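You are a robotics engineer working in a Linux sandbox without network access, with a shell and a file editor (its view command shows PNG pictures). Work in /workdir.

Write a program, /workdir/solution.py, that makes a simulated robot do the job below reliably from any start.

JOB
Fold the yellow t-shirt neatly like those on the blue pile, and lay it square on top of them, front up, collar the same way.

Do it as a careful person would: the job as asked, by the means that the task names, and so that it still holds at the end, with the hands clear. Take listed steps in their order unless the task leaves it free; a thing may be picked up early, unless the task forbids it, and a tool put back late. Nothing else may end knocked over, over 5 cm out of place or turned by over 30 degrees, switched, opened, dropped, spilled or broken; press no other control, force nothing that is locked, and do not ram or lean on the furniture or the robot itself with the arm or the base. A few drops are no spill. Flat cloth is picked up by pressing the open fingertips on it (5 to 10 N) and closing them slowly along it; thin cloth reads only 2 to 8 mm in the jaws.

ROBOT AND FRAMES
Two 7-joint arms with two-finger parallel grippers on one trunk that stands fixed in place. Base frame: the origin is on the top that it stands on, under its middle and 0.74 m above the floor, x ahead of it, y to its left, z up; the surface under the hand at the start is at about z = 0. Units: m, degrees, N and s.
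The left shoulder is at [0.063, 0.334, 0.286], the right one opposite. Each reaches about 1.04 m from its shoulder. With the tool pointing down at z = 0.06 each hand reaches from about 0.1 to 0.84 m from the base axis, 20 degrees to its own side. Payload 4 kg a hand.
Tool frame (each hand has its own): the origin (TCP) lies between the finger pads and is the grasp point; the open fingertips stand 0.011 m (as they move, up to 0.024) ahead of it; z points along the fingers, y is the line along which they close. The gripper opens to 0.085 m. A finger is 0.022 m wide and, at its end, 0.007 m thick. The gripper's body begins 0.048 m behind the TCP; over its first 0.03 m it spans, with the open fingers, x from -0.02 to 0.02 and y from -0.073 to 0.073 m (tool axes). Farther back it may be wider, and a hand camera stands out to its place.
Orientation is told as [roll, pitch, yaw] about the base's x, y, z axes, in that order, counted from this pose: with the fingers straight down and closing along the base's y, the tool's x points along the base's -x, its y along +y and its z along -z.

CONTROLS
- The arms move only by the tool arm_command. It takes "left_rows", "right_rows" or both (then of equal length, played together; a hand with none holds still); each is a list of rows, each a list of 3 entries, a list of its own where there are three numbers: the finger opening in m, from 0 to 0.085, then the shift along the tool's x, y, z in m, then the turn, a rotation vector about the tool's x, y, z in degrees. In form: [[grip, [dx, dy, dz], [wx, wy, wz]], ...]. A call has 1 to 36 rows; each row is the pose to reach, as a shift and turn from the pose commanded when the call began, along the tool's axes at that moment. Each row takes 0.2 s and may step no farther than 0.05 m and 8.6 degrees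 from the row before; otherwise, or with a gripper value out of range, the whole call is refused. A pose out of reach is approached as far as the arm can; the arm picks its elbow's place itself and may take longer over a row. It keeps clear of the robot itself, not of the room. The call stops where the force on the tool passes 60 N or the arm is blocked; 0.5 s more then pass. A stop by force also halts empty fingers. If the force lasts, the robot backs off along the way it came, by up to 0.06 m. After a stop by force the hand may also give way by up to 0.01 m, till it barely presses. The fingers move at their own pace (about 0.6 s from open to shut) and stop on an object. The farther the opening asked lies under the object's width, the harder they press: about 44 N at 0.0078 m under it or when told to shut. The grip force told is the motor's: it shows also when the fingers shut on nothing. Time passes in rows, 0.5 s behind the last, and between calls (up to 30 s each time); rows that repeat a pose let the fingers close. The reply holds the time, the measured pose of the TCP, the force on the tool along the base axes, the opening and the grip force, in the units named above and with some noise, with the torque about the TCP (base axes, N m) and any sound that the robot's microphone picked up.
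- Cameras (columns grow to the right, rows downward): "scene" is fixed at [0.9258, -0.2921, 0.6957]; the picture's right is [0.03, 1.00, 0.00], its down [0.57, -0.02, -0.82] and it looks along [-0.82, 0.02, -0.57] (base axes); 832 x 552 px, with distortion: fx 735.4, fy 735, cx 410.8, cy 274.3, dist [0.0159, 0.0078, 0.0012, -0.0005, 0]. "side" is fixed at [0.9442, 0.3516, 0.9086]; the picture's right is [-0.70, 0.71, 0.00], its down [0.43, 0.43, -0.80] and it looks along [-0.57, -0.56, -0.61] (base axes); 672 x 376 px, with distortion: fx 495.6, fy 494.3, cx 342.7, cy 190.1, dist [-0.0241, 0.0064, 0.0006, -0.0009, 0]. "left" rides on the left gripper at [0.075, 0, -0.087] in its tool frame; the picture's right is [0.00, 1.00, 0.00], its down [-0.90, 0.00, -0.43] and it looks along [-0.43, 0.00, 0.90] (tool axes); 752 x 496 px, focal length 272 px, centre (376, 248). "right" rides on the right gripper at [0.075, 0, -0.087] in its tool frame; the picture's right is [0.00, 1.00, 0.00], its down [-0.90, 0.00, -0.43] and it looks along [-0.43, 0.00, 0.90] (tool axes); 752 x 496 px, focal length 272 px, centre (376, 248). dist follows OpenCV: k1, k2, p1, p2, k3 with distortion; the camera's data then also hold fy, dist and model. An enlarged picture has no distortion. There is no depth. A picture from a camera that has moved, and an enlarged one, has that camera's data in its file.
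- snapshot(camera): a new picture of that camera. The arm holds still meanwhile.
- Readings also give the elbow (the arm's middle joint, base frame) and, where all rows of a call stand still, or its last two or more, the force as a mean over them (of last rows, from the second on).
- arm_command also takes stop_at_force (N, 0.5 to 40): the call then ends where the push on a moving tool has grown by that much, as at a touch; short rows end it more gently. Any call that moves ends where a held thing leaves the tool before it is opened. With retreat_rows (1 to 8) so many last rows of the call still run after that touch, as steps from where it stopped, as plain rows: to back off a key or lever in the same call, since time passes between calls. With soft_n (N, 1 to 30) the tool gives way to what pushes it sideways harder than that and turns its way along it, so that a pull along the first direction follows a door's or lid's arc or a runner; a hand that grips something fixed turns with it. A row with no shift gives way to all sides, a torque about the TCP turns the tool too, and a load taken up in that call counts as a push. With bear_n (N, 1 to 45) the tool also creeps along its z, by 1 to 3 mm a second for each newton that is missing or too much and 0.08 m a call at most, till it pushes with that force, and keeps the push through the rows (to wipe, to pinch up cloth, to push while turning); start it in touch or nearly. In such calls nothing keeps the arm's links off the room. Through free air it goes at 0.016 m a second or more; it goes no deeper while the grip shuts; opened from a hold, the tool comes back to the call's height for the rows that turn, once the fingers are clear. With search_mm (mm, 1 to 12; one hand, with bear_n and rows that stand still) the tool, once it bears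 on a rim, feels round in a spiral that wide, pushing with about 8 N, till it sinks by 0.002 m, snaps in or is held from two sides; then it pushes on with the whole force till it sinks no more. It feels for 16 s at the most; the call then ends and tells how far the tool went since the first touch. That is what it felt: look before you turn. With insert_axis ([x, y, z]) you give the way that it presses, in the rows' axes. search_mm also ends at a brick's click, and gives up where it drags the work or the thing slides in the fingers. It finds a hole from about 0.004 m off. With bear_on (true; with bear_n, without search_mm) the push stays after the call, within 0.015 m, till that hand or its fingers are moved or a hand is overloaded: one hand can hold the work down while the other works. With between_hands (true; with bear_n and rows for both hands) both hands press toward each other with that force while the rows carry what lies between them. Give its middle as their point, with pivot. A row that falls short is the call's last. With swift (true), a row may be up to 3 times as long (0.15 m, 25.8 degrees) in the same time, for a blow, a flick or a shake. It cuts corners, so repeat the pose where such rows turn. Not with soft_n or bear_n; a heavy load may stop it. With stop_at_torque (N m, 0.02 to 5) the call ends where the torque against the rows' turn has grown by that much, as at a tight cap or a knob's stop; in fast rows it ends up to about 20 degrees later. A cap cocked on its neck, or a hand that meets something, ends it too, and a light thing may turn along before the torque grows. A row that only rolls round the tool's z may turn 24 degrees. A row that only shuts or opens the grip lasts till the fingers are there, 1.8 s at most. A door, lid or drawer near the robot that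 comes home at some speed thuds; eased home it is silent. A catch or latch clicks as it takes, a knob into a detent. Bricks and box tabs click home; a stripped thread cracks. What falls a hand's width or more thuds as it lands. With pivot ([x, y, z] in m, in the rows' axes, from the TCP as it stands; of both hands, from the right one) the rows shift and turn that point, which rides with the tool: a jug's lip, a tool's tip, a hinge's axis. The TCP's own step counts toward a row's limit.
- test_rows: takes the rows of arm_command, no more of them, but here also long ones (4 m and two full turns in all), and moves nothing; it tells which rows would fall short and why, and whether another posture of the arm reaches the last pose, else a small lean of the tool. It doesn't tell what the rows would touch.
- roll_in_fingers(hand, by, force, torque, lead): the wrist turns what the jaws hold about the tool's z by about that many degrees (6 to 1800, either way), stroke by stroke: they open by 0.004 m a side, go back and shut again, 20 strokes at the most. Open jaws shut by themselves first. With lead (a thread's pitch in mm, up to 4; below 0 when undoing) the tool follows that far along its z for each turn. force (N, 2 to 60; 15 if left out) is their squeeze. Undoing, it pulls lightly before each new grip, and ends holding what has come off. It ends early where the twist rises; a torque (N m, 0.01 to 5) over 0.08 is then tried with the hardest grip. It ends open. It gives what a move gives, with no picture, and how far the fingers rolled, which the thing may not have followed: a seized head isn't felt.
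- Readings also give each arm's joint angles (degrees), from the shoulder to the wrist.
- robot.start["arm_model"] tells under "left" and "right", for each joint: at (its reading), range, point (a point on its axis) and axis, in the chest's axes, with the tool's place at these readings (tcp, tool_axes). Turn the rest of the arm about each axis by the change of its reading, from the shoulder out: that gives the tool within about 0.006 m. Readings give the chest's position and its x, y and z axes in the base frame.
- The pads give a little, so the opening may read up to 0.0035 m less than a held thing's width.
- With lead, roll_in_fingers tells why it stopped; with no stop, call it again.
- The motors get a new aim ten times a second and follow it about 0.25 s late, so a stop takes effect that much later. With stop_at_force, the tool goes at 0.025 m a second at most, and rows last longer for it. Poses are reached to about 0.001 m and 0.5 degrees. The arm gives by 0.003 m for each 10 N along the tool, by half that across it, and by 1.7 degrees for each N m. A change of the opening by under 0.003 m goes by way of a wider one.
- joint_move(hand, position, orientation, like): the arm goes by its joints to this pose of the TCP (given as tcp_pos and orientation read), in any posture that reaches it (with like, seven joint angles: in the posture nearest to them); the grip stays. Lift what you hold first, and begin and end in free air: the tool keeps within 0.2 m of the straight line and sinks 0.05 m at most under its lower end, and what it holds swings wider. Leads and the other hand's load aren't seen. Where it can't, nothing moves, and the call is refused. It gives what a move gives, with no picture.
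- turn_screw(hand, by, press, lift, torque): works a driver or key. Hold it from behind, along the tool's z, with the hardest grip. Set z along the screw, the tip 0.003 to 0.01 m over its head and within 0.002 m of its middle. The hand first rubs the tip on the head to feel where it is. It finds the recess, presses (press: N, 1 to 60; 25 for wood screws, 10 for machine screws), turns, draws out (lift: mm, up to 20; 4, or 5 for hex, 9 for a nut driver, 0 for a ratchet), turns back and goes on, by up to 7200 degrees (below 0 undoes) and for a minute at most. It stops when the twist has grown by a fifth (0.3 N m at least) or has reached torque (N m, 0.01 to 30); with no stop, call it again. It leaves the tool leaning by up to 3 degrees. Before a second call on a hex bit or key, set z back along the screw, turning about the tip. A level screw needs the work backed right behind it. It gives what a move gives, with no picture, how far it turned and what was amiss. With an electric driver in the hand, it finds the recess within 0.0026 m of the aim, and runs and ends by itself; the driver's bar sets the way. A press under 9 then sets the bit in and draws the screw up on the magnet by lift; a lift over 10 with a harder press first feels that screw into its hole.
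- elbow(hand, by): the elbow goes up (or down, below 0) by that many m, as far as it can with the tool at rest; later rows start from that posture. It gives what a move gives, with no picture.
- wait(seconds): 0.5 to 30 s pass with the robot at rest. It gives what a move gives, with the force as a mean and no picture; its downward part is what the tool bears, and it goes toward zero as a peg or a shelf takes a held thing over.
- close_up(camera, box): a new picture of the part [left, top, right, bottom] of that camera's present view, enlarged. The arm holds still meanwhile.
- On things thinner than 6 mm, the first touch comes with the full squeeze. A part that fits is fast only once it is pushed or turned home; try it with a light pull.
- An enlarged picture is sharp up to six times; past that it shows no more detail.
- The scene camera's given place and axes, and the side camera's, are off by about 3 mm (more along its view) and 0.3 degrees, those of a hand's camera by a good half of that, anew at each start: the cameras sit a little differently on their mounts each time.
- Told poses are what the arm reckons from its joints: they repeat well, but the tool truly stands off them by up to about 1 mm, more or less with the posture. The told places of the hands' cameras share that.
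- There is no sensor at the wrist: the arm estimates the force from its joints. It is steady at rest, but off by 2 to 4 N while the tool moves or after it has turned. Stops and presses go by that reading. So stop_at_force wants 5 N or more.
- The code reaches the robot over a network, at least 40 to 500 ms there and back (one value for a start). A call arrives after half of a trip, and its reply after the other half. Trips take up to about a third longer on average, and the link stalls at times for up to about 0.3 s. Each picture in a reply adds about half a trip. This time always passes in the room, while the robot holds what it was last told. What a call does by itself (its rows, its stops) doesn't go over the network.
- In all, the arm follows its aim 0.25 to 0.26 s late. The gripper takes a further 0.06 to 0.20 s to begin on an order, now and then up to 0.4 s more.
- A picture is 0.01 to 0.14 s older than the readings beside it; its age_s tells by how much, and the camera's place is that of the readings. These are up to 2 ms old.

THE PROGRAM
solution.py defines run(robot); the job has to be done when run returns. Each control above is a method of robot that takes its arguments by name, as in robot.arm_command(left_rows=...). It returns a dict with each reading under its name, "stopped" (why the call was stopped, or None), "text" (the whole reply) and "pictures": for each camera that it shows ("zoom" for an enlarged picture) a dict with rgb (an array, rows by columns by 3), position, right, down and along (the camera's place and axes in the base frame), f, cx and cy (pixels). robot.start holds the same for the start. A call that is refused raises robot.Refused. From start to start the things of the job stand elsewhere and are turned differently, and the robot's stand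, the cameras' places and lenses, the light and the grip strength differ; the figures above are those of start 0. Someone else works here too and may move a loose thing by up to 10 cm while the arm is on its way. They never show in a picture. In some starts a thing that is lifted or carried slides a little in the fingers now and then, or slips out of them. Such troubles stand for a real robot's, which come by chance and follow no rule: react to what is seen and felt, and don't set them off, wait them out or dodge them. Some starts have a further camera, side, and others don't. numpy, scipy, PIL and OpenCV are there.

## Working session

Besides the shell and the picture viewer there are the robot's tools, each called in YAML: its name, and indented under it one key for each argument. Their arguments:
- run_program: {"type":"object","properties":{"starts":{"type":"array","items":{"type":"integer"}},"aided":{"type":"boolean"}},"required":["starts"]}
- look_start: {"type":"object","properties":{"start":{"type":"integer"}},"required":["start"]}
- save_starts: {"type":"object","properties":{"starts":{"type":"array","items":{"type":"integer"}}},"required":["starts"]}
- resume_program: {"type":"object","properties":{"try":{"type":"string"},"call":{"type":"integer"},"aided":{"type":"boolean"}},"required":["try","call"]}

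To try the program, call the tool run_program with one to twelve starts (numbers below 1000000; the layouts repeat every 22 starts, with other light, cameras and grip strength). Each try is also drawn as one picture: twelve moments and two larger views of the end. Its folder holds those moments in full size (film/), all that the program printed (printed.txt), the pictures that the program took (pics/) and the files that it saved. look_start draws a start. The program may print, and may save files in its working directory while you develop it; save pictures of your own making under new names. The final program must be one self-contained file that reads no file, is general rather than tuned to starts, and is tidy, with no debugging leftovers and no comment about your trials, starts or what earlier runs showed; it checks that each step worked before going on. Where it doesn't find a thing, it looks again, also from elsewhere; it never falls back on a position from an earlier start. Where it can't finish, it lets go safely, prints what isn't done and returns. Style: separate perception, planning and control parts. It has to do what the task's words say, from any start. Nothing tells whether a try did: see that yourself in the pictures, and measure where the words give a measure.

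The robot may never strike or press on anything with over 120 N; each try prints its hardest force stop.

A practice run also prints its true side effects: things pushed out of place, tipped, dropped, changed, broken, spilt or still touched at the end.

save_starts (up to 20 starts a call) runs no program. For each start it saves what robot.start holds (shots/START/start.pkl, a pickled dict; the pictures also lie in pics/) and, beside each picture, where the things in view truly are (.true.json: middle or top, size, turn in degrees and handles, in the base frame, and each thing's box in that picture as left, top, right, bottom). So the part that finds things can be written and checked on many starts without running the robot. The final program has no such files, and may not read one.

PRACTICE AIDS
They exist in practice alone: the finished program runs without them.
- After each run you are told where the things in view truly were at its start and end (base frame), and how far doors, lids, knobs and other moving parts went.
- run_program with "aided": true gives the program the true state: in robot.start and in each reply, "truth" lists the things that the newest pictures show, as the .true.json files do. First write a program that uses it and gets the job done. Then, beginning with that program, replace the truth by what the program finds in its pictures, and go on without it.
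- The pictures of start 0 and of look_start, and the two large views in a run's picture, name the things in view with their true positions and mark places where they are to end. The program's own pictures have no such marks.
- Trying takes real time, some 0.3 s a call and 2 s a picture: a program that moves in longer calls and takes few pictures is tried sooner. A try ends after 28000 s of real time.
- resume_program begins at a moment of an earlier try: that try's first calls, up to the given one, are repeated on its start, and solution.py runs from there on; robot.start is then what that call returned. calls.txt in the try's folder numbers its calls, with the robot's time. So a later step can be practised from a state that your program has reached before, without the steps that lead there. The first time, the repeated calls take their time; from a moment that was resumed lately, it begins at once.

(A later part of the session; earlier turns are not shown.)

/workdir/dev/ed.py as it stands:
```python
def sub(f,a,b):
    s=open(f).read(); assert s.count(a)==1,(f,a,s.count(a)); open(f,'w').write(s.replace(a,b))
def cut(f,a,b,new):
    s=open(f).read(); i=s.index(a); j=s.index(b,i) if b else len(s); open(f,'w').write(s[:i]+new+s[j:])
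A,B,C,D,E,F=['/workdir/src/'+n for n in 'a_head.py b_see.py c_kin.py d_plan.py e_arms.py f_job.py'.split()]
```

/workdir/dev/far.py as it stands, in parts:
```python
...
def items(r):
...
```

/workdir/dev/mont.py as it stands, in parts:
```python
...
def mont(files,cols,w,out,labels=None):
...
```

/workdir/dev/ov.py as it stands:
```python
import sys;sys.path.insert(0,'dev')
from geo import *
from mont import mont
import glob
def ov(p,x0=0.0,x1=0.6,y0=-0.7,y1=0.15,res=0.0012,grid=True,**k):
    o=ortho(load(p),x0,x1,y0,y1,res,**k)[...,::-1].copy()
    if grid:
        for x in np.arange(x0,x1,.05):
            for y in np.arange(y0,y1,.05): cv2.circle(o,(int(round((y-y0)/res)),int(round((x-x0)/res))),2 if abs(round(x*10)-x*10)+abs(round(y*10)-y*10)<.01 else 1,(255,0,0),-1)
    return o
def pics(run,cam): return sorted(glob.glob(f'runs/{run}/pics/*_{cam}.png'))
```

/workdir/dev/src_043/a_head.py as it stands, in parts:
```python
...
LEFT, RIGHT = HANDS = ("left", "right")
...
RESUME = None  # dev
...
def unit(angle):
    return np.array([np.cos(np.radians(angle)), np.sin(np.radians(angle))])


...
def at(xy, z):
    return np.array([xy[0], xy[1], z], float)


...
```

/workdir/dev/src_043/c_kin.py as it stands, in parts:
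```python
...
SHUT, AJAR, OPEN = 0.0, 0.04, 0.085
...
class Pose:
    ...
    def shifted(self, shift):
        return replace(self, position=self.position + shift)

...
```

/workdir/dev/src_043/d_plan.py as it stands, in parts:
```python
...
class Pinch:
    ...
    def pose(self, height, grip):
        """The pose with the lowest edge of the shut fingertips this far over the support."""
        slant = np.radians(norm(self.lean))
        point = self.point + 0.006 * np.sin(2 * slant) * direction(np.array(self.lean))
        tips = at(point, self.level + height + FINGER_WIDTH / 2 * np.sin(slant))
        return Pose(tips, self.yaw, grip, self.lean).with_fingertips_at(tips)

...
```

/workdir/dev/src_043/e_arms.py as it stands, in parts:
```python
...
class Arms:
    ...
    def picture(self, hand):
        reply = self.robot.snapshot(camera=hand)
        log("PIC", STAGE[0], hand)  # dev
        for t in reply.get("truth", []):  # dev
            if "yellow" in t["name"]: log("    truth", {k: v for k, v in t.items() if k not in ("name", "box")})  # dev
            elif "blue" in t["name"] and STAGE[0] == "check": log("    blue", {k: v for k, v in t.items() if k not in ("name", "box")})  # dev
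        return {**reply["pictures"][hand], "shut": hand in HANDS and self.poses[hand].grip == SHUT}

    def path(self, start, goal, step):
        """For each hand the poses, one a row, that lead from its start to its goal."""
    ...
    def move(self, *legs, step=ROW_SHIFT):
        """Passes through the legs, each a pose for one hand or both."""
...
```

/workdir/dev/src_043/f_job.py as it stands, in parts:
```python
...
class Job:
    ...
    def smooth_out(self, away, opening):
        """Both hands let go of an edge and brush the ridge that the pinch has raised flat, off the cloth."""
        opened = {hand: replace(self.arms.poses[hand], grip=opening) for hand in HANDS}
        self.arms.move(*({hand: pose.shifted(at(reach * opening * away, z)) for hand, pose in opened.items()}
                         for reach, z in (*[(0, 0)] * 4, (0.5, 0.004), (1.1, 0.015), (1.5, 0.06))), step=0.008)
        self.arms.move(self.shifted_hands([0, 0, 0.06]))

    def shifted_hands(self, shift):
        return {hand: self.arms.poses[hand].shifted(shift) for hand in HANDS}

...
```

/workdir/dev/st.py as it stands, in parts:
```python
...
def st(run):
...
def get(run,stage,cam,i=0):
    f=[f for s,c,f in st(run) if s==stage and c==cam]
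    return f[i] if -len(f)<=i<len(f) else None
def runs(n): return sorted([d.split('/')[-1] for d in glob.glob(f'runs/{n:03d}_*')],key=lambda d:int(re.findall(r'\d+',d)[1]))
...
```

View /workdir/dev/m.png

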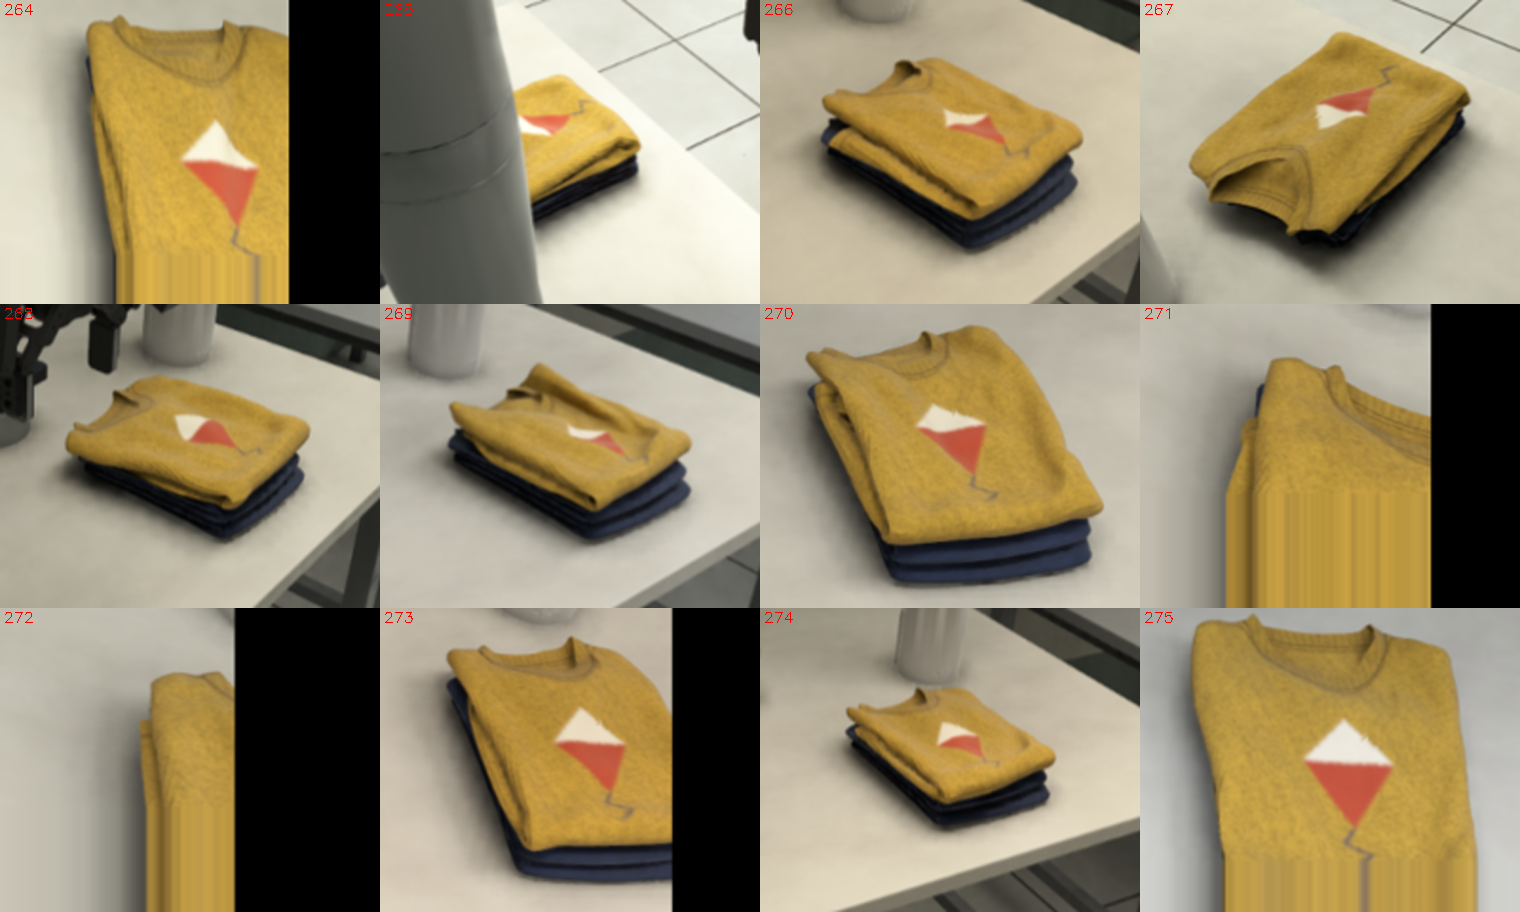

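```bash
cd /workdir && cat dev/st.py dev/seq.py; cat > dev/late.py <<'EOF'
import sys; sys.path.insert(0,'dev')
from st import *
ims=[];lab=[]
for r in sys.argv[1:]:
    L=[x for x in st(r) if x[0] in('take_far_side','fold_in_half','pick_up','check')]
    for s,c,f in L[-12:]:
        ims.append(cv2.imread(f)[:380,110:640]); lab.append(f'{r[9:]} {s} {c}')
mont(ims,4,380,'dev/m.png',lab)
EOF
python3 dev/late.py 043_start269
```

```text
"""stage pictures: st(run) -> list of (stage, cam, file)"""
import sys,re,glob,json; sys.path.insert(0,'/workdir/dev'); sys.path.insert(0,'/workdir')
from ov import *
def st(run):
    calls=[l.split() for l in open(f'runs/{run}/calls.txt')]
    times=[float(c[1]) for c in calls if c[3]=='snapshot']
    files=[f for f in sorted(glob.glob(f'runs/{run}/pics/*.png')) if '/000_' not in f]
    L=open(f'runs/{run}/log.txt').read()
    m=re.findall(r'PIC (\w+)',L)
    if glob.glob(f'runs/{run}/x_*'): m=re.findall(r'PIC (\w+) (?:left|right)',L); files=[f for f in files if f.endswith(('left.png','right.png'))]
    if not m:
        marks=[(float(t),s) for s,t in re.findall(r'\[(\w+)[^\]]*\] t=([\d.]+)',L)]
        m=[[s for t0,s in marks if t0<=t][-1] for t in times]
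    return [(s,f.split('_')[-1][:-4],f) for s,f in zip(m,files)]
def get(run,stage,cam,i=0):
    f=[f for s,c,f in st(run) if s==stage and c==cam]
    return f[i] if -len(f)<=i<len(f) else None
def runs(n): return sorted([d.split('/')[-1] for d in glob.glob(f'runs/{n:03d}_*')],key=lambda d:int(re.findall(r'\d+',d)[1]))
def show(n,items,box,cols,w,out='dev/m.png',only=None):
    ims=[];lab=[]
    for r in runs(n):
        if only and int(re.findall(r'\d+',r)[1]) not in only: continue
        for it in items:
            f=get(r,*it)
            if f: ims.append(ov(f,*box,res=(box[3]-box[2])/w) if box and it[1] in('left','right') else cv2.imread(f)); lab.append(r[9:]+' '+f.split('/')[-1][:5])
    mont(ims,cols,w,out,lab)
import sys; sys.path.insert(0,'dev')
from st import *
ims=[];lab=[]; K=int(sys.argv[2])
for r in runs(int(sys.argv[1])):
    fs=[f for s,c,f in st(r) if s=='check' and c=='left']
    L=open(f'runs/{r}/log.txt').read()
    if 'bundle' not in L: continue
    pile=eval(re.findall(r'STATE (.*)',L)[-1])['pile'][0]
    b=[float(x) for x in re.findall(r'bundle Box\(centre=array\(\[(.*?)\]',L)[0].split(',')]
    ims.append(np.ascontiguousarray(np.rot90(ov(get(r,'pick_up','right',0),b[0]-.15,b[0]+.15,b[1]-.15,b[1]+.15,res=.001,z=.016,grid=False),-1))); lab.append(r[9:]+' '+re.findall(r'variant (.*)',L)[0][-14:])
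    for f in (fs+[None]*K)[:K]:
        ims.append(ov(f,pile[0]-0.15,pile[0]+0.15,pile[1]-0.15,pile[1]+0.15,res=.001,z=0.055,grid=False) if f else ims[-1]*0); lab.append('')
mont(ims,(K+1)*(8//(K+1)),1520//((K+1)*(8//(K+1))),'dev/m.png',lab)
```

View /workdir/dev/m.png

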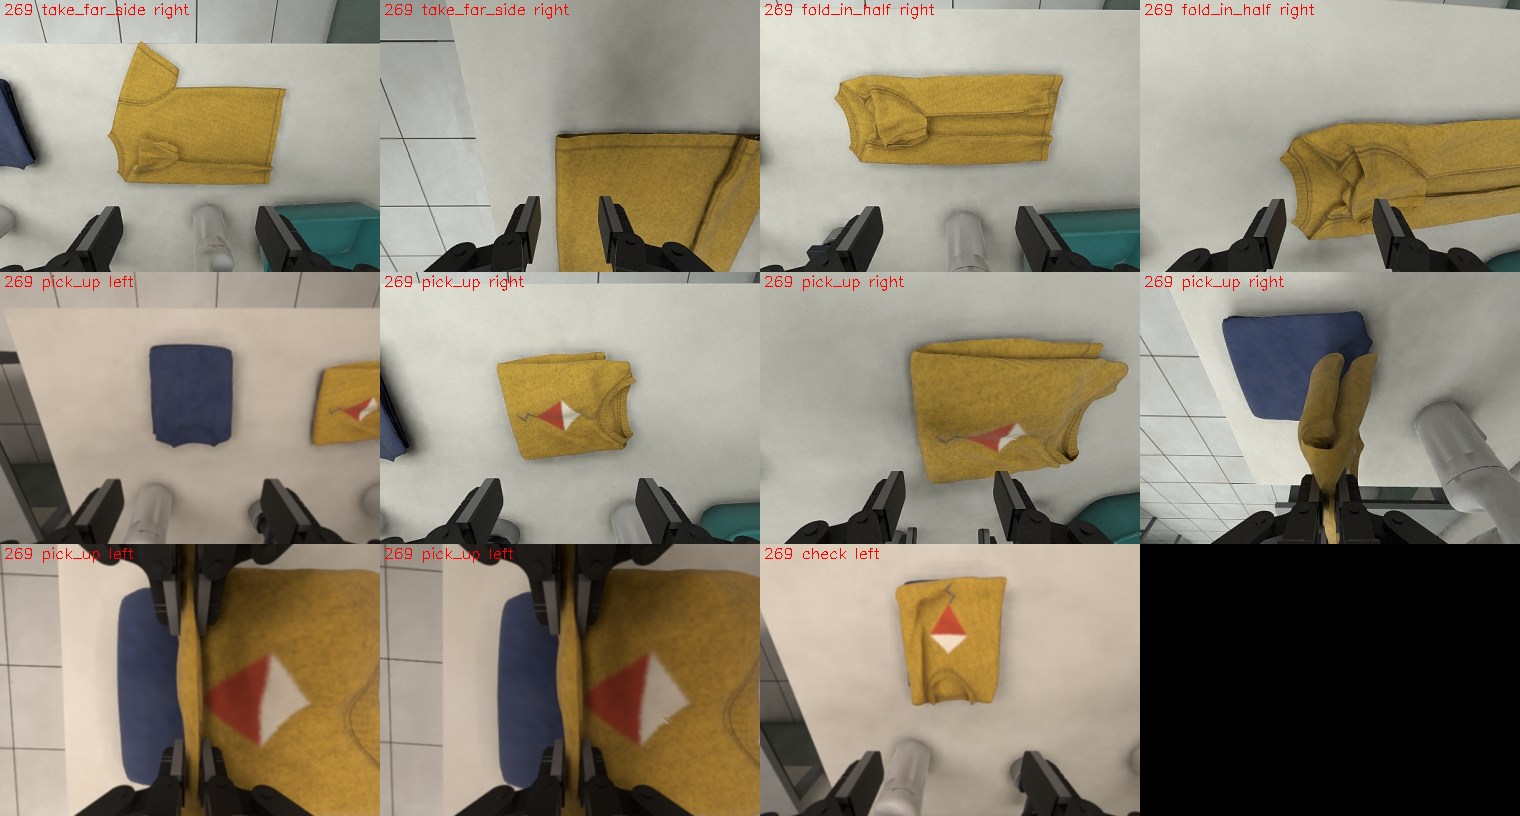

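```bash
cd /workdir && tail -48 runs/043_start269/log.txt | cut -c1-220; ls runs/043_start269/film; tail -12 runs/043_start269/calls.txt | cut -c1-120
```

```text
    r [0.295 0.177 0.29 ] yaw 91 [-0. 20.] F [0.8, 3.8, -0.2] gap 0.0072 27.5 q [  42   26  -28   83    4   56 -155] err 0.0027
[work/pick_up/lay_on_pile/raise_elbows elbow left] t=151.1 wall=1579
    l [0.29  0.275 0.29 ] yaw 91 [  0. -20.] F [-1.5, -3.6, -0.9] gap 0.0083 33.5 q [ 11  -9  20 121 -17  71 103] err 0.0017
    r [0.294 0.177 0.29 ] yaw 91 [-0. 20.] F [0.2, 4.6, 1.0] gap 0.0072 27.5 q [  41   26  -28   83    3   55 -155] err 0.0026
    NOTE ['left hand out of reach, approached as far as the arm can: row 1']
PIC pick_up right
track [-0.004 -0.004 -0.006 -0.001]
    clearance 0.0309
[work/pick_up/lay_on_pile/carry rows 13] t=154.7 wall=1629
    l [0.384 0.275 0.102] yaw 92 [  1. -20.] F [-3.6, -4.4, -1.4] gap 0.0083 33.8 q [  4  25  17 127 -42  41 134] err 0.0014
    r [0.389 0.177 0.102] yaw 92 [-1. 20.] F [0.9, 3.0, 1.6] gap 0.0072 27.5 q [  36   45  -24   88    6   34 -144] err 0.0022
PIC pick_up left
collar -0.102 0.0893
    clearance 0.0309
[work/pick_up/lay_on_pile/carry rows 10] t=157.7 wall=1665
    l [0.22 0.27 0.28] yaw 92 [-10. -20.] F [-3.0, -3.8, -0.5] gap 0.0083 34.0 q [ 11 -10  18 125 -15  78 100] err 0.0015
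    r [0.226 0.171 0.28 ] yaw 92 [-11.  20.] F [1.6, 3.6, -1.2] gap 0.0072 27.0 q [  39   26  -32   87   -5   56 -153] err 0.0023
    clearance 0.0308
[work/pick_up/lay_on_pile/carry rows 11] t=160.6 wall=1694
    l [0.382 0.27  0.102] yaw 94 [  1. -20.] F [-2.3, -3.4, -3.2] gap 0.0083 33.7 q [  5  24  16 128 -43  40 132] err 0.0016
    r [0.391 0.172 0.102] yaw 94 [-1. 20.] F [-0.7, 2.0, 1.5] gap 0.0072 27.2 q [  35   45  -25   87    7   36 -141] err 0.0021
PIC pick_up left
collar -0.0936 0.0973
    clearance 0.0315
[work/pick_up/lay_on_pile/carry rows 2] t=162.1 wall=1717
    l [0.409 0.272 0.08 ] yaw 94 [  1. -20.] F [-3.3, -2.8, 0.1] gap 0.0083 33.5 q [  4  30  15 124 -45  39 134] err 0.0019
    r [0.418 0.175 0.081] yaw 94 [-1. 20.] F [-0.9, 2.9, 3.3] gap 0.0072 27.6 q [  34   49  -25   84    7   36 -139] err 0.0037
    clearance 0.0315
[work/pick_up/lay_on_pile/smooth_out rows 15] t=165.9 wall=1745
    l [0.454 0.274 0.139] yaw 94 [  1. -20.] F [-1.6, 0.4, -2.3] gap 0.0304 0.0 q [  8  26  20 113 -37  51 123] err 0.0004
    r [0.465 0.173 0.139] yaw 94 [-1. 20.] F [0.9, -0.4, 1.1] gap 0.0304 0.0 q [  31   48  -25   73    6   48 -136] err 0.0007
    clearance 0.0315
[work/pick_up/lay_on_pile/smooth_out rows 2] t=167.0 wall=1748
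    l [0.455 0.275 0.199] yaw 94 [  1. -20.] F [-3.3, -1.6, -1.5] gap 0.0304 0.1 q [  9  20  22 108 -31  60 115] err 0.0006
    r [0.465 0.173 0.199] yaw 94 [-1. 20.] F [1.5, 1.2, 0.6] gap 0.0304 0.1 q [  31   45  -27   68    6   56 -137] err 0.0008
===== check
STATE {'step': 'check', 'clock': 167.0, 'edge': 0.518, 'pile': [[0.3429154265900413, 0.2264522845982263], [-0.9997805181550802, -0.02095031067930452], 0.2273403493189491, 0.18922418344384812, 0.04199999999999998], 'expec
[work/check/view rows 11] t=170.6 wall=1751
    l [0.32  0.226 0.36 ] yaw 180 [-3.  0.] F [-3.7, -0.4, -2.3] gap 0.0851 0.1 q [104  25 117 101 -21  94  15] err 0.0006
    r [ 0.36  -0.3    0.331] yaw 180 [0. 0.] F [2.4, -0.7, 0.6] gap 0.0851 0.0 q [-73  10 -89 101  11  79 -18] err 0.0009
[work/check/view/raise_elbows/swing swing] t=176.7 wall=1758
    l [0.32  0.227 0.36 ] yaw 180 [-3.  0.] F [-5.4, 0.3, -3.3] gap 0.0851 0.0 q [ 24  -2   4  99  -1  86 -20] err 0.0005
    r [ 0.36  -0.3    0.331] yaw 180 [0. 0.] F [1.4, 0.3, 1.0] gap 0.0851 0.1 q [-73  10 -89 101  11  79 -18] err 0.0009
[work/check/view/raise_elbows/swing swing] t=181.5 wall=1762
    l [0.32  0.227 0.36 ] yaw 180 [-3.  0.] F [-4.9, 0.5, -2.7] gap 0.0851 0.1 q [ 24  -2   4  99  -1  86 -20] err 0.0005
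    r [ 0.36 -0.3   0.33] yaw 180 [0. 0.] F [1.2, 0.5, 1.6] gap 0.0851 0.0 q [-23   0 -28 102   0  78  -6] err 0.0004
PIC check left
result [-0.002 -0.003 -0.001 -0.005] Box(centre=array([0.344, 0.225]), up=array([-0.998, -0.055]), length=0.2135843024169438, width=0.17991630197361003, height=0.04199999999999998) [ 0.005  0.002  0.002 -0.   ] True
00_0s.png
01_17s.png
02_30s.png
03_57s.png
04_69s.png
05_83s.png
06_98s.png
07_111s.png
08_127s.png
09_151s.png
10_171s.png
11_182s.png
76 154.7 s arm_command
77 154.9 s snapshot
78 157.7 s arm_command
79 160.6 s arm_command
80 160.8 s snapshot
81 162.1 s arm_command
82 165.9 s arm_command
83 167.0 s arm_command
84 170.6 s arm_command
85 176.7 s joint_move
86 181.5 s joint_move
87 181.8 s snapshot
```

View /workdir/runs/043_start269/film.png

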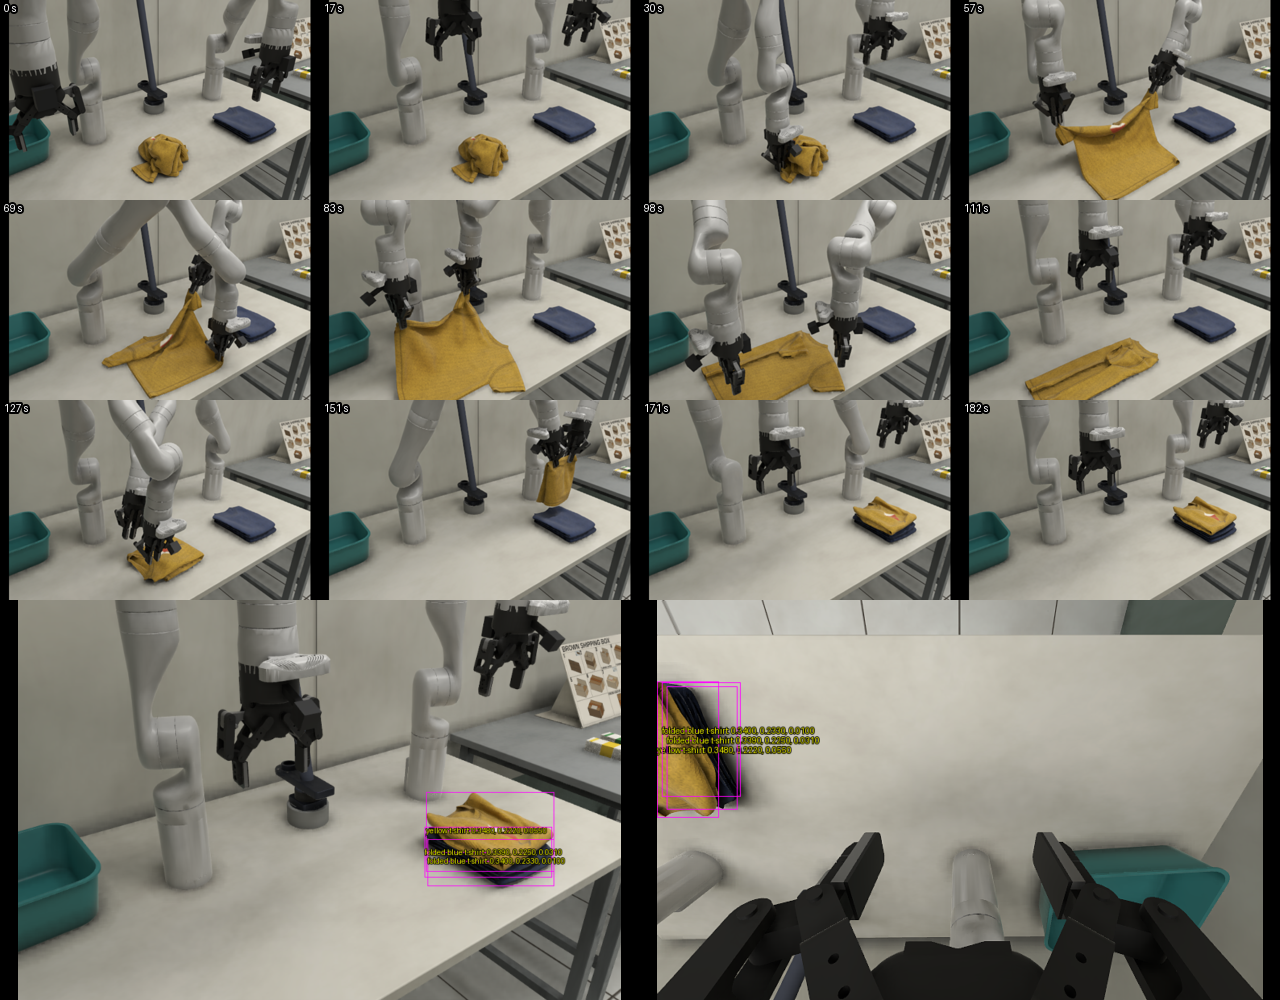

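```bash
cd /workdir && cat > dev/midlay.py <<'EOF'
import sys; sys.path.insert(0,'dev')
from st import *
ims=[];lab=[]
for r in runs(int(sys.argv[1])):
    f=get(r,'pick_up','left',-1)
    if f: ims.append(cv2.imread(f)[:400,240:752]); lab.append(r[9:])
mont(ims,4,380,'dev/m.png',lab)
EOF
python3 dev/midlay.py 43
```

```text
(no output)
```

View /workdir/dev/m.png

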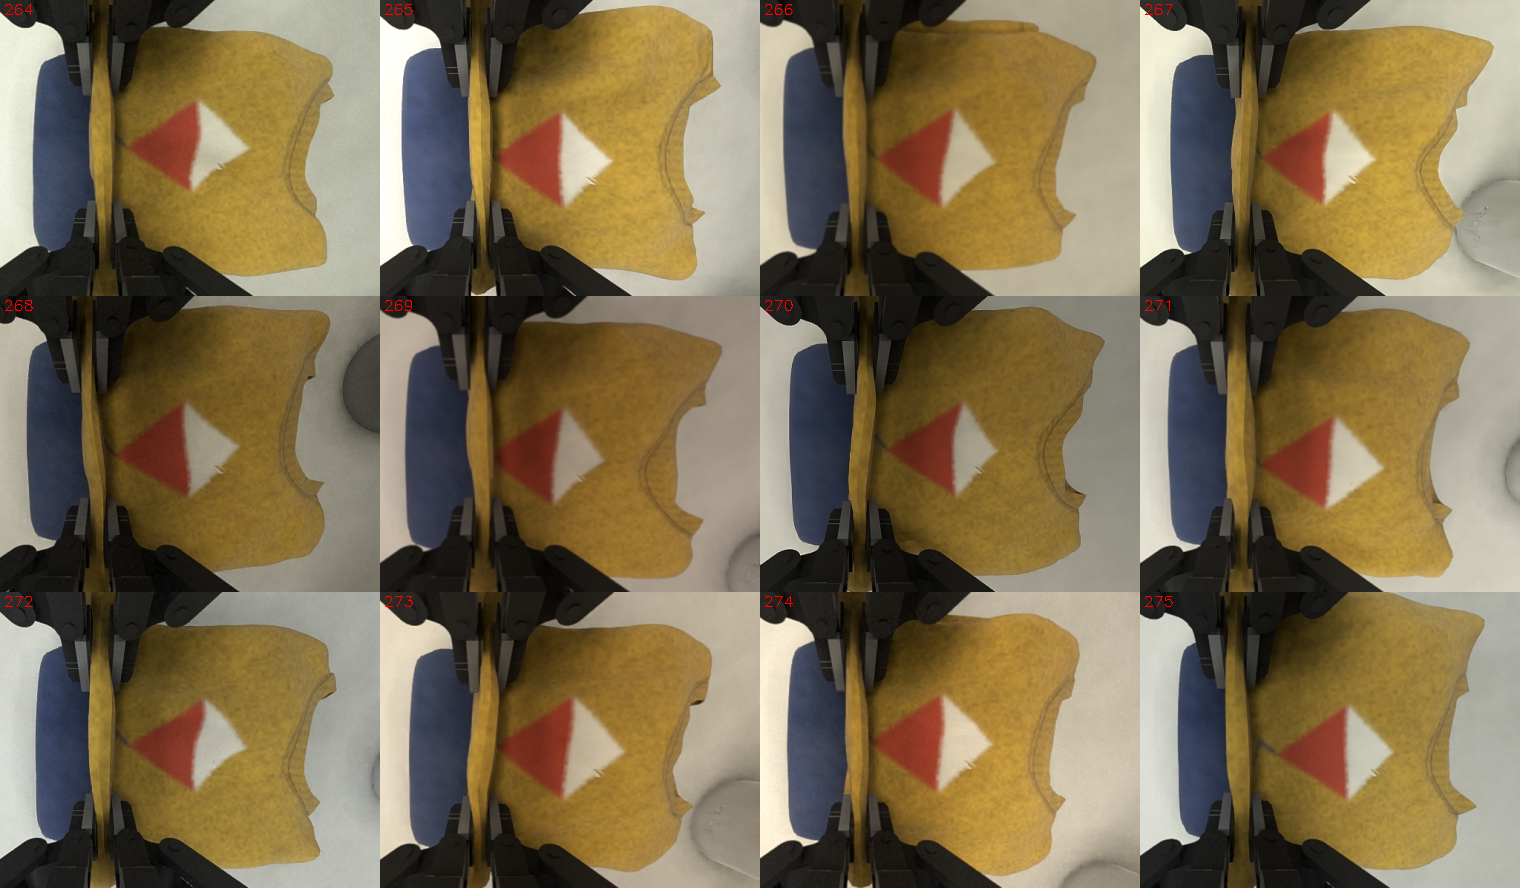

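```bash
cd /workdir && cat > dev/exp9.py <<'EOF'


def run(robot):
    robot.start.update(RESUME["start"]); robot.start.setdefault("pictures", {})
    job = Job(robot); a = job.arms
    for h in HANDS: a.poses[h].grip = SHUT
    def shots():
        a.picture(LEFT); a.picture(RIGHT)
    a.move(job.shifted_hands([0.027, 0.0025, -0.0225]), step=0.03); shots()
    away = unit(1.2); opening = 0.03
    opened = {hand: replace(a.poses[hand], grip=opening) for hand in HANDS}
    for part in ([(0, 0)] * 4, [(0.5, 0.004)], [(1.1, 0.015)], [(1.5, 0.06)]):
        a.move(*({hand: pose.shifted(at(reach * opening * away, z)) for hand, pose in opened.items()} for reach, z in part), step=0.008); shots()
    a.move(job.shifted_hands([0, 0, 0.06])); shots()
EOF
EXP=exp9 python3 build.py resume 043_start269 check
```

```text
['82 165.9 s arm_command', '83 167.0 s arm_command'] 167.0
1394 lines
```

resume_program:
  try: "043_start269"
  call: 80

```text
start 269: the program ran to its end; ended at 173 s after 18 calls; force stops 0; side effects: none; picture: runs/044_start269/film.png
truly, at the start (base frame, m): yellow t-shirt middle [0.334, -0.189, 0.035], its own corners (two of the hem, then the upper outer ends) [[0.378, -0.202, 0.003], [0.343, -0.18, 0.001], [0.32, -0.105, 0.001], [0.312, -0.291, 0.001]], the middle of its top edge [0.279, -0.181, 0.007], 20% lying open; folded blue t-shirt middle [0.339, 0.225, 0.031], turned 91.0 degrees; folded blue t-shirt middle [0.34, 0.233, 0.01], turned 89.0 degrees
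truly, at the end (base frame, m): yellow t-shirt middle [0.349, 0.222, 0.055], its own corners (two of the hem, then the upper outer ends) [[0.274, 0.195, 0.052], [0.256, 0.231, 0.055], [0.297, 0.179, 0.072], [0.327, 0.192, 0.05]], the middle of its top edge [0.237, 0.22, 0.043], 26% lying open; folded blue t-shirt middle [0.34, 0.225, 0.031], turned 92.0 degrees; folded blue t-shirt middle [0.341, 0.233, 0.01], turned 89.0 degrees
```

```bash
cd /workdir; python3 - <<'EOF'
import sys; sys.path.insert(0,'dev')
from st import *
ims=[];lab=[]
for c in('left','right'):
  for f in sorted(glob.glob(f'runs/044_start269/pics/*{c}.png')):
    im=cv2.imread(f)
    ims.append(im[:400,240:752] if c=='left' else im[96:,200:712]); lab.append(f[-13:])
mont(ims,4,380,'dev/m.png',lab)
EOF
```

```text
(no output)
```

View /workdir/dev/m.png

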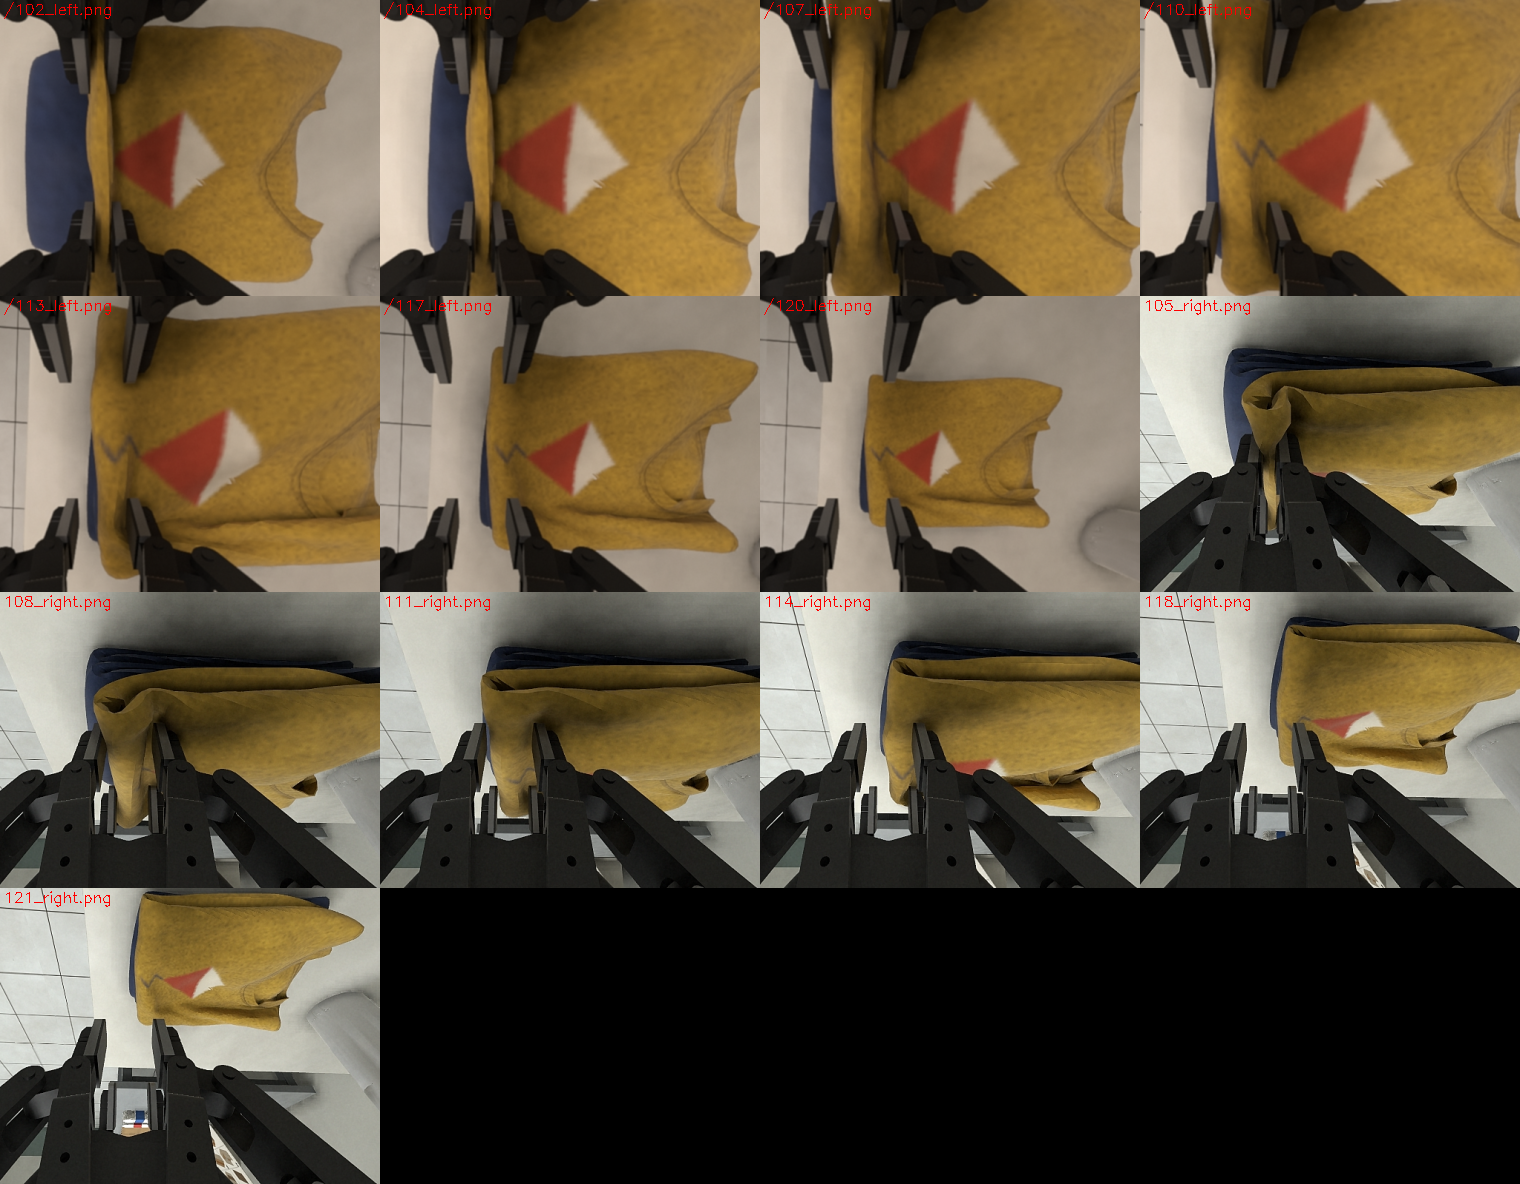

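```bash
cd /workdir && cat > dev/exp9.py <<'EOF'


def run(robot):
    robot.start.update(RESUME["start"]); robot.start.setdefault("pictures", {})
    job = Job(robot); a = job.arms
    for h in HANDS: a.poses[h].grip = SHUT
    a.move(job.shifted_hands([0.027, 0.0025, -0.0225]), step=0.03)
    job.smooth_out(unit(1.2), 0.03)
    a.picture(LEFT); a.picture(RIGHT)
EOF
python3 - <<'EOF'
import sys; sys.path.insert(0,'/workdir/dev')
from ed import *
sub(F,'(0.5, 0.004), (1.1, 0.015), (1.5, 0.06)','(0.5, 0.005), (0.8, 0.02), (1.1, 0.06)')
EOF
EXP=exp9 python3 build.py resume 043_start269 check
```

```text
['82 165.9 s arm_command', '83 167.0 s arm_command'] 167.0
1389 lines
```

resume_program:
  try: "043_start269"
  call: 80
  aided: true

```text
start 269: the program ran to its end; ended at 168 s after 5 calls; force stops 0; side effects: none; picture: runs/045_start269/film.png
truly, at the start (base frame, m): yellow t-shirt middle [0.334, -0.189, 0.035], its own corners (two of the hem, then the upper outer ends) [[0.378, -0.202, 0.003], [0.343, -0.18, 0.001], [0.32, -0.105, 0.001], [0.312, -0.291, 0.001]], the middle of its top edge [0.279, -0.181, 0.007], 20% lying open; folded blue t-shirt middle [0.339, 0.225, 0.031], turned 91.0 degrees; folded blue t-shirt middle [0.34, 0.233, 0.01], turned 89.0 degrees
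truly, at the end (base frame, m): yellow t-shirt middle [0.346, 0.222, 0.055], its own corners (two of the hem, then the upper outer ends) [[0.273, 0.195, 0.052], [0.255, 0.23, 0.051], [0.295, 0.178, 0.072], [0.327, 0.193, 0.05]], the middle of its top edge [0.233, 0.217, 0.043], 27% lying open; folded blue t-shirt middle [0.34, 0.225, 0.031], turned 92.0 degrees; folded blue t-shirt middle [0.341, 0.233, 0.01], turned 89.0 degrees
```

```bash
cd /workdir && grep truth runs/045_start269/log.txt | cut -c1-500; cat > dev/last.py <<'EOF'
import sys; sys.path.insert(0,'dev')
from st import *
ims=[];lab=[]
for r in sys.argv[1:]:
  for c in('left','right'):
    f=sorted(glob.glob(f'runs/{r}/pics/*{c}.png'))[-1]
    ims.append(cv2.imread(f)[:400,240:752]); lab.append(r)
  im=cv2.imread(sorted(glob.glob(f'runs/{r}/film/*.png'))[-1]); ims.append(im[180:336,560:760]); lab.append('')
mont(ims,3,500,'dev/m.png',lab)
EOF
python3 dev/last.py 044_start269 045_start269
```

```text
    truth {'centre': [0.346, 0.222, 0.055], 'corners': [[0.231, 0.311, 0.06], [0.242, 0.133, 0.064], [0.451, 0.138, 0.053], [0.431, 0.315, 0.061]], 'top_z': 0.079, 'own_corners': [[0.273, 0.195, 0.052], [0.255, 0.23, 0.051], [0.295, 0.178, 0.072], [0.327, 0.193, 0.05]], 'lies_open': 0.27, 'neck': [0.233, 0.217, 0.043]}
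    truth {'centre': [0.346, 0.222, 0.055], 'corners': [[0.231, 0.311, 0.06], [0.242, 0.133, 0.064], [0.451, 0.138, 0.053], [0.431, 0.315, 0.061]], 'top_z': 0.079, 'own_corners': [[0.273, 0.195, 0.052], [0.255, 0.23, 0.051], [0.295, 0.178, 0.072], [0.327, 0.193, 0.05]], 'lies_open': 0.27, 'neck': [0.233, 0.217, 0.043]}
```

View /workdir/dev/m.png

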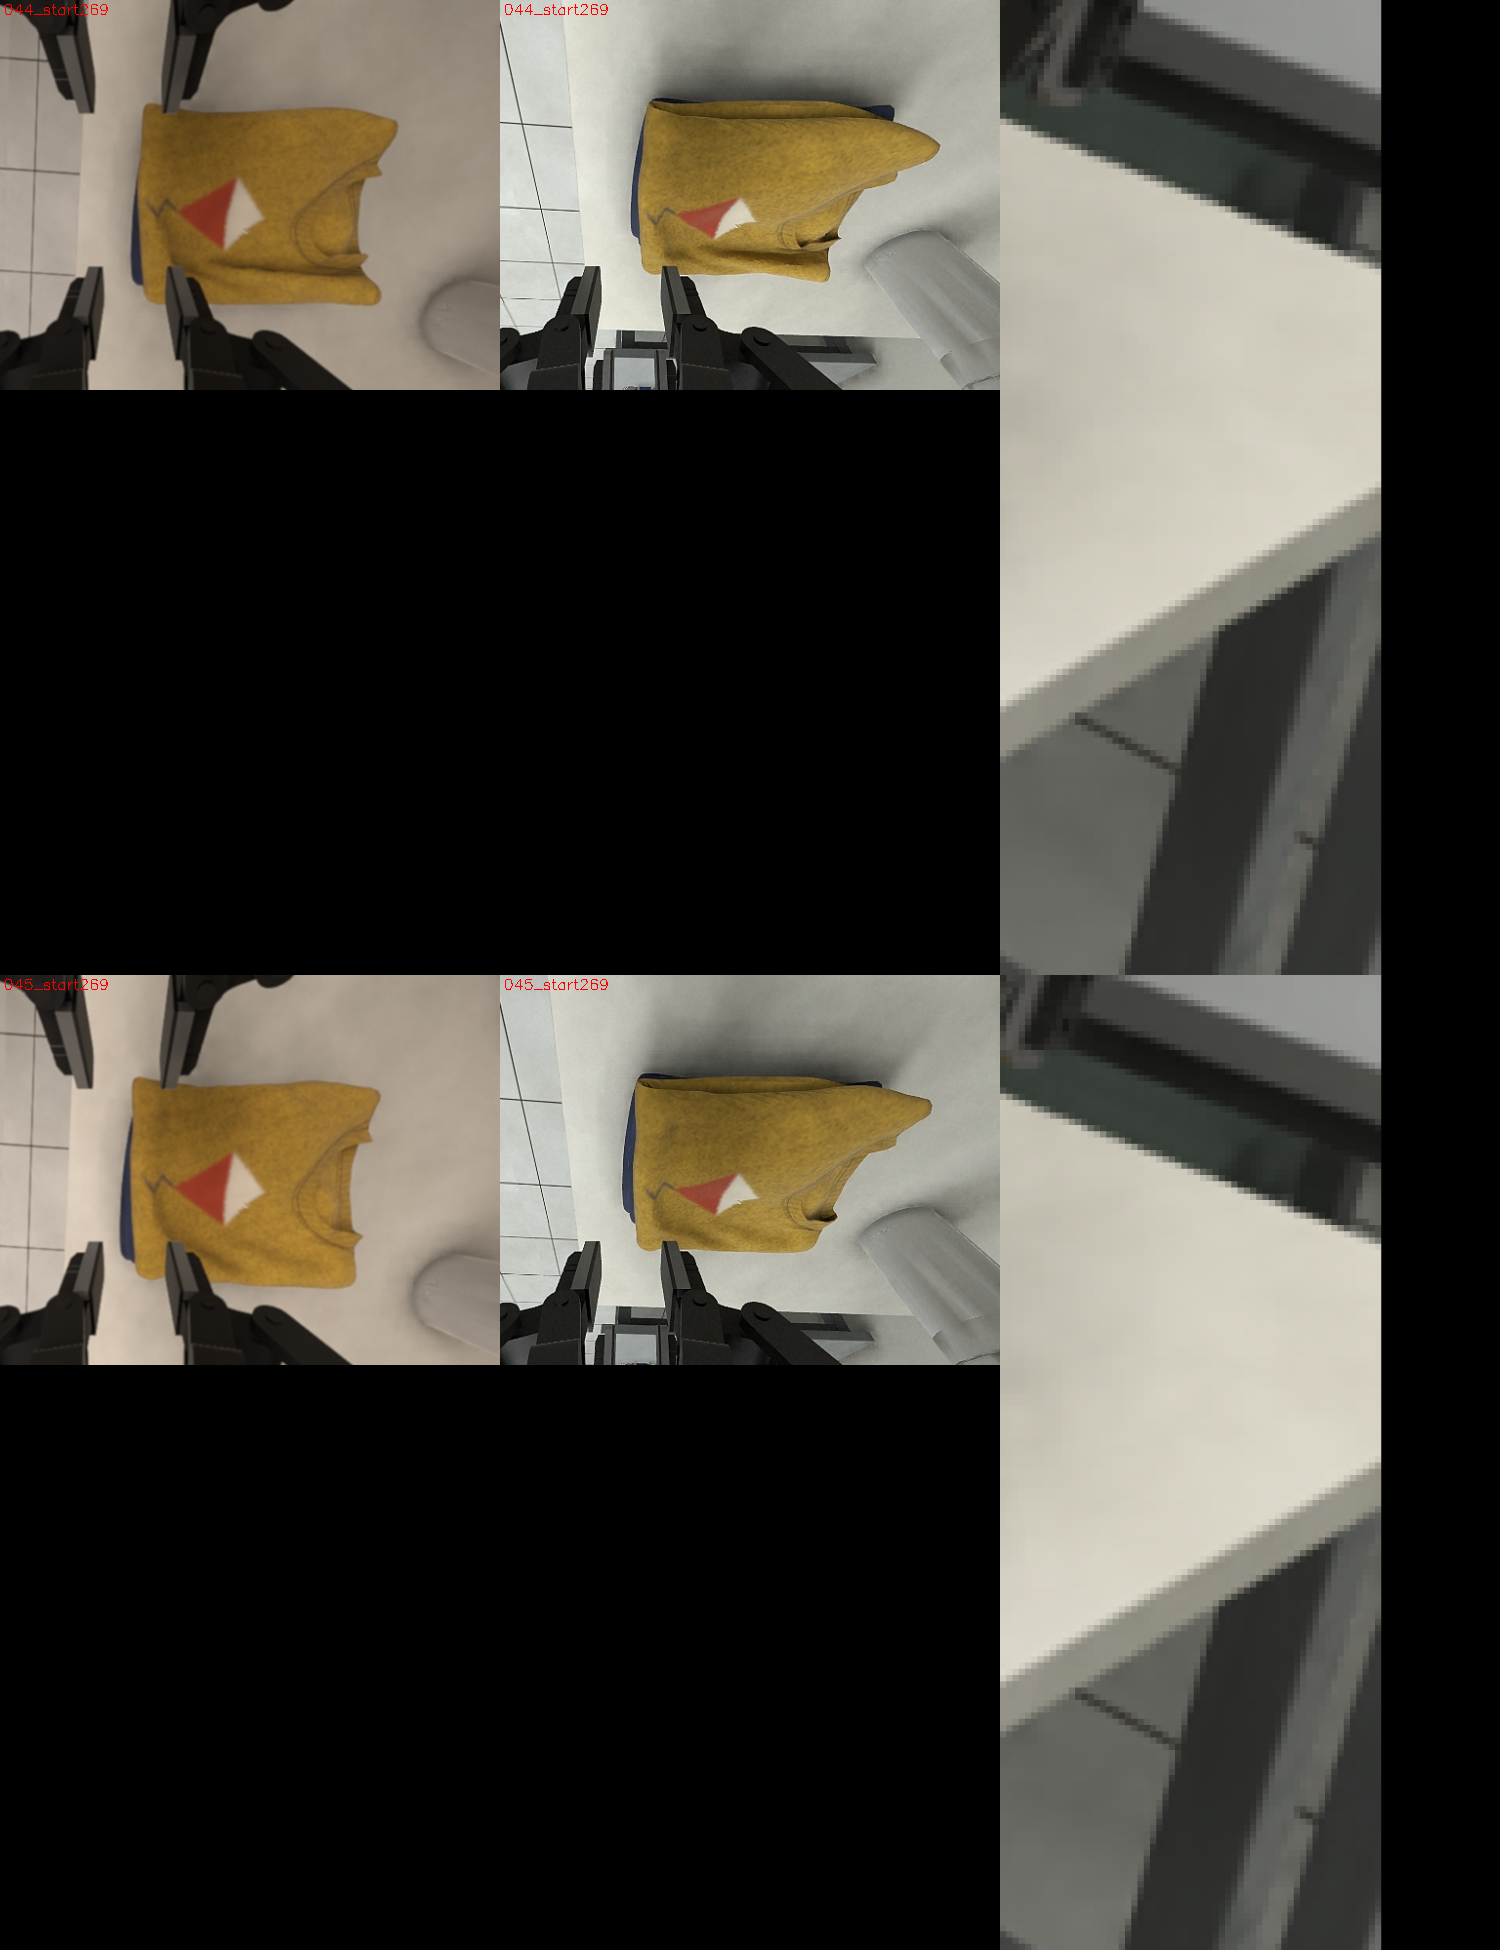

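```bash
cd /workdir && python3 - <<'EOF'
import sys; sys.path.insert(0,'/workdir/dev')
from ed import *
sub(F,'(0.5, 0.005), (0.8, 0.02), (1.1, 0.06)','(0.5, 0.009), (0.8, 0.026), (1.1, 0.06)')
s=open('dev/last.py').read()
s=s[:s.index("  im=cv2.imread(sorted")]+"mont(ims,4,380,'dev/m.png',lab)\n"
open('dev/last.py','w').write(s)
EOF
EXP=exp9 python3 build.py resume 043_start269 check
```

```text
['82 165.9 s arm_command', '83 167.0 s arm_command'] 167.0
1389 lines
```

resume_program:
  try: "043_start269"
  call: 80
  aided: true

```text
start 269: the program ran to its end; ended at 168 s after 5 calls; force stops 0; side effects: none; picture: runs/046_start269/film.png
truly, at the start (base frame, m): yellow t-shirt middle [0.334, -0.189, 0.035], its own corners (two of the hem, then the upper outer ends) [[0.378, -0.202, 0.003], [0.343, -0.18, 0.001], [0.32, -0.105, 0.001], [0.312, -0.291, 0.001]], the middle of its top edge [0.279, -0.181, 0.007], 20% lying open; folded blue t-shirt middle [0.339, 0.225, 0.031], turned 91.0 degrees; folded blue t-shirt middle [0.34, 0.233, 0.01], turned 89.0 degrees
truly, at the end (base frame, m): yellow t-shirt middle [0.345, 0.221, 0.055], its own corners (two of the hem, then the upper outer ends) [[0.273, 0.195, 0.051], [0.255, 0.229, 0.051], [0.294, 0.177, 0.072], [0.327, 0.192, 0.05]], the middle of its top edge [0.233, 0.216, 0.043], 27% lying open; folded blue t-shirt middle [0.34, 0.225, 0.031], turned 92.0 degrees; folded blue t-shirt middle [0.341, 0.233, 0.01], turned 89.0 degrees
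```

```bash
cd /workdir && grep truth runs/046_start269/log.txt | cut -c1-220; python3 dev/last.py 045_start269 046_start269
```

```text
    truth {'centre': [0.345, 0.221, 0.055], 'corners': [[0.231, 0.313, 0.054], [0.242, 0.131, 0.062], [0.451, 0.138, 0.055], [0.43, 0.315, 0.061]], 'top_z': 0.079, 'own_corners': [[0.273, 0.195, 0.051], [0.255, 0.229, 0.
    truth {'centre': [0.345, 0.221, 0.055], 'corners': [[0.231, 0.313, 0.054], [0.242, 0.131, 0.062], [0.451, 0.138, 0.055], [0.43, 0.315, 0.061]], 'top_z': 0.079, 'own_corners': [[0.273, 0.195, 0.051], [0.255, 0.229, 0.
```

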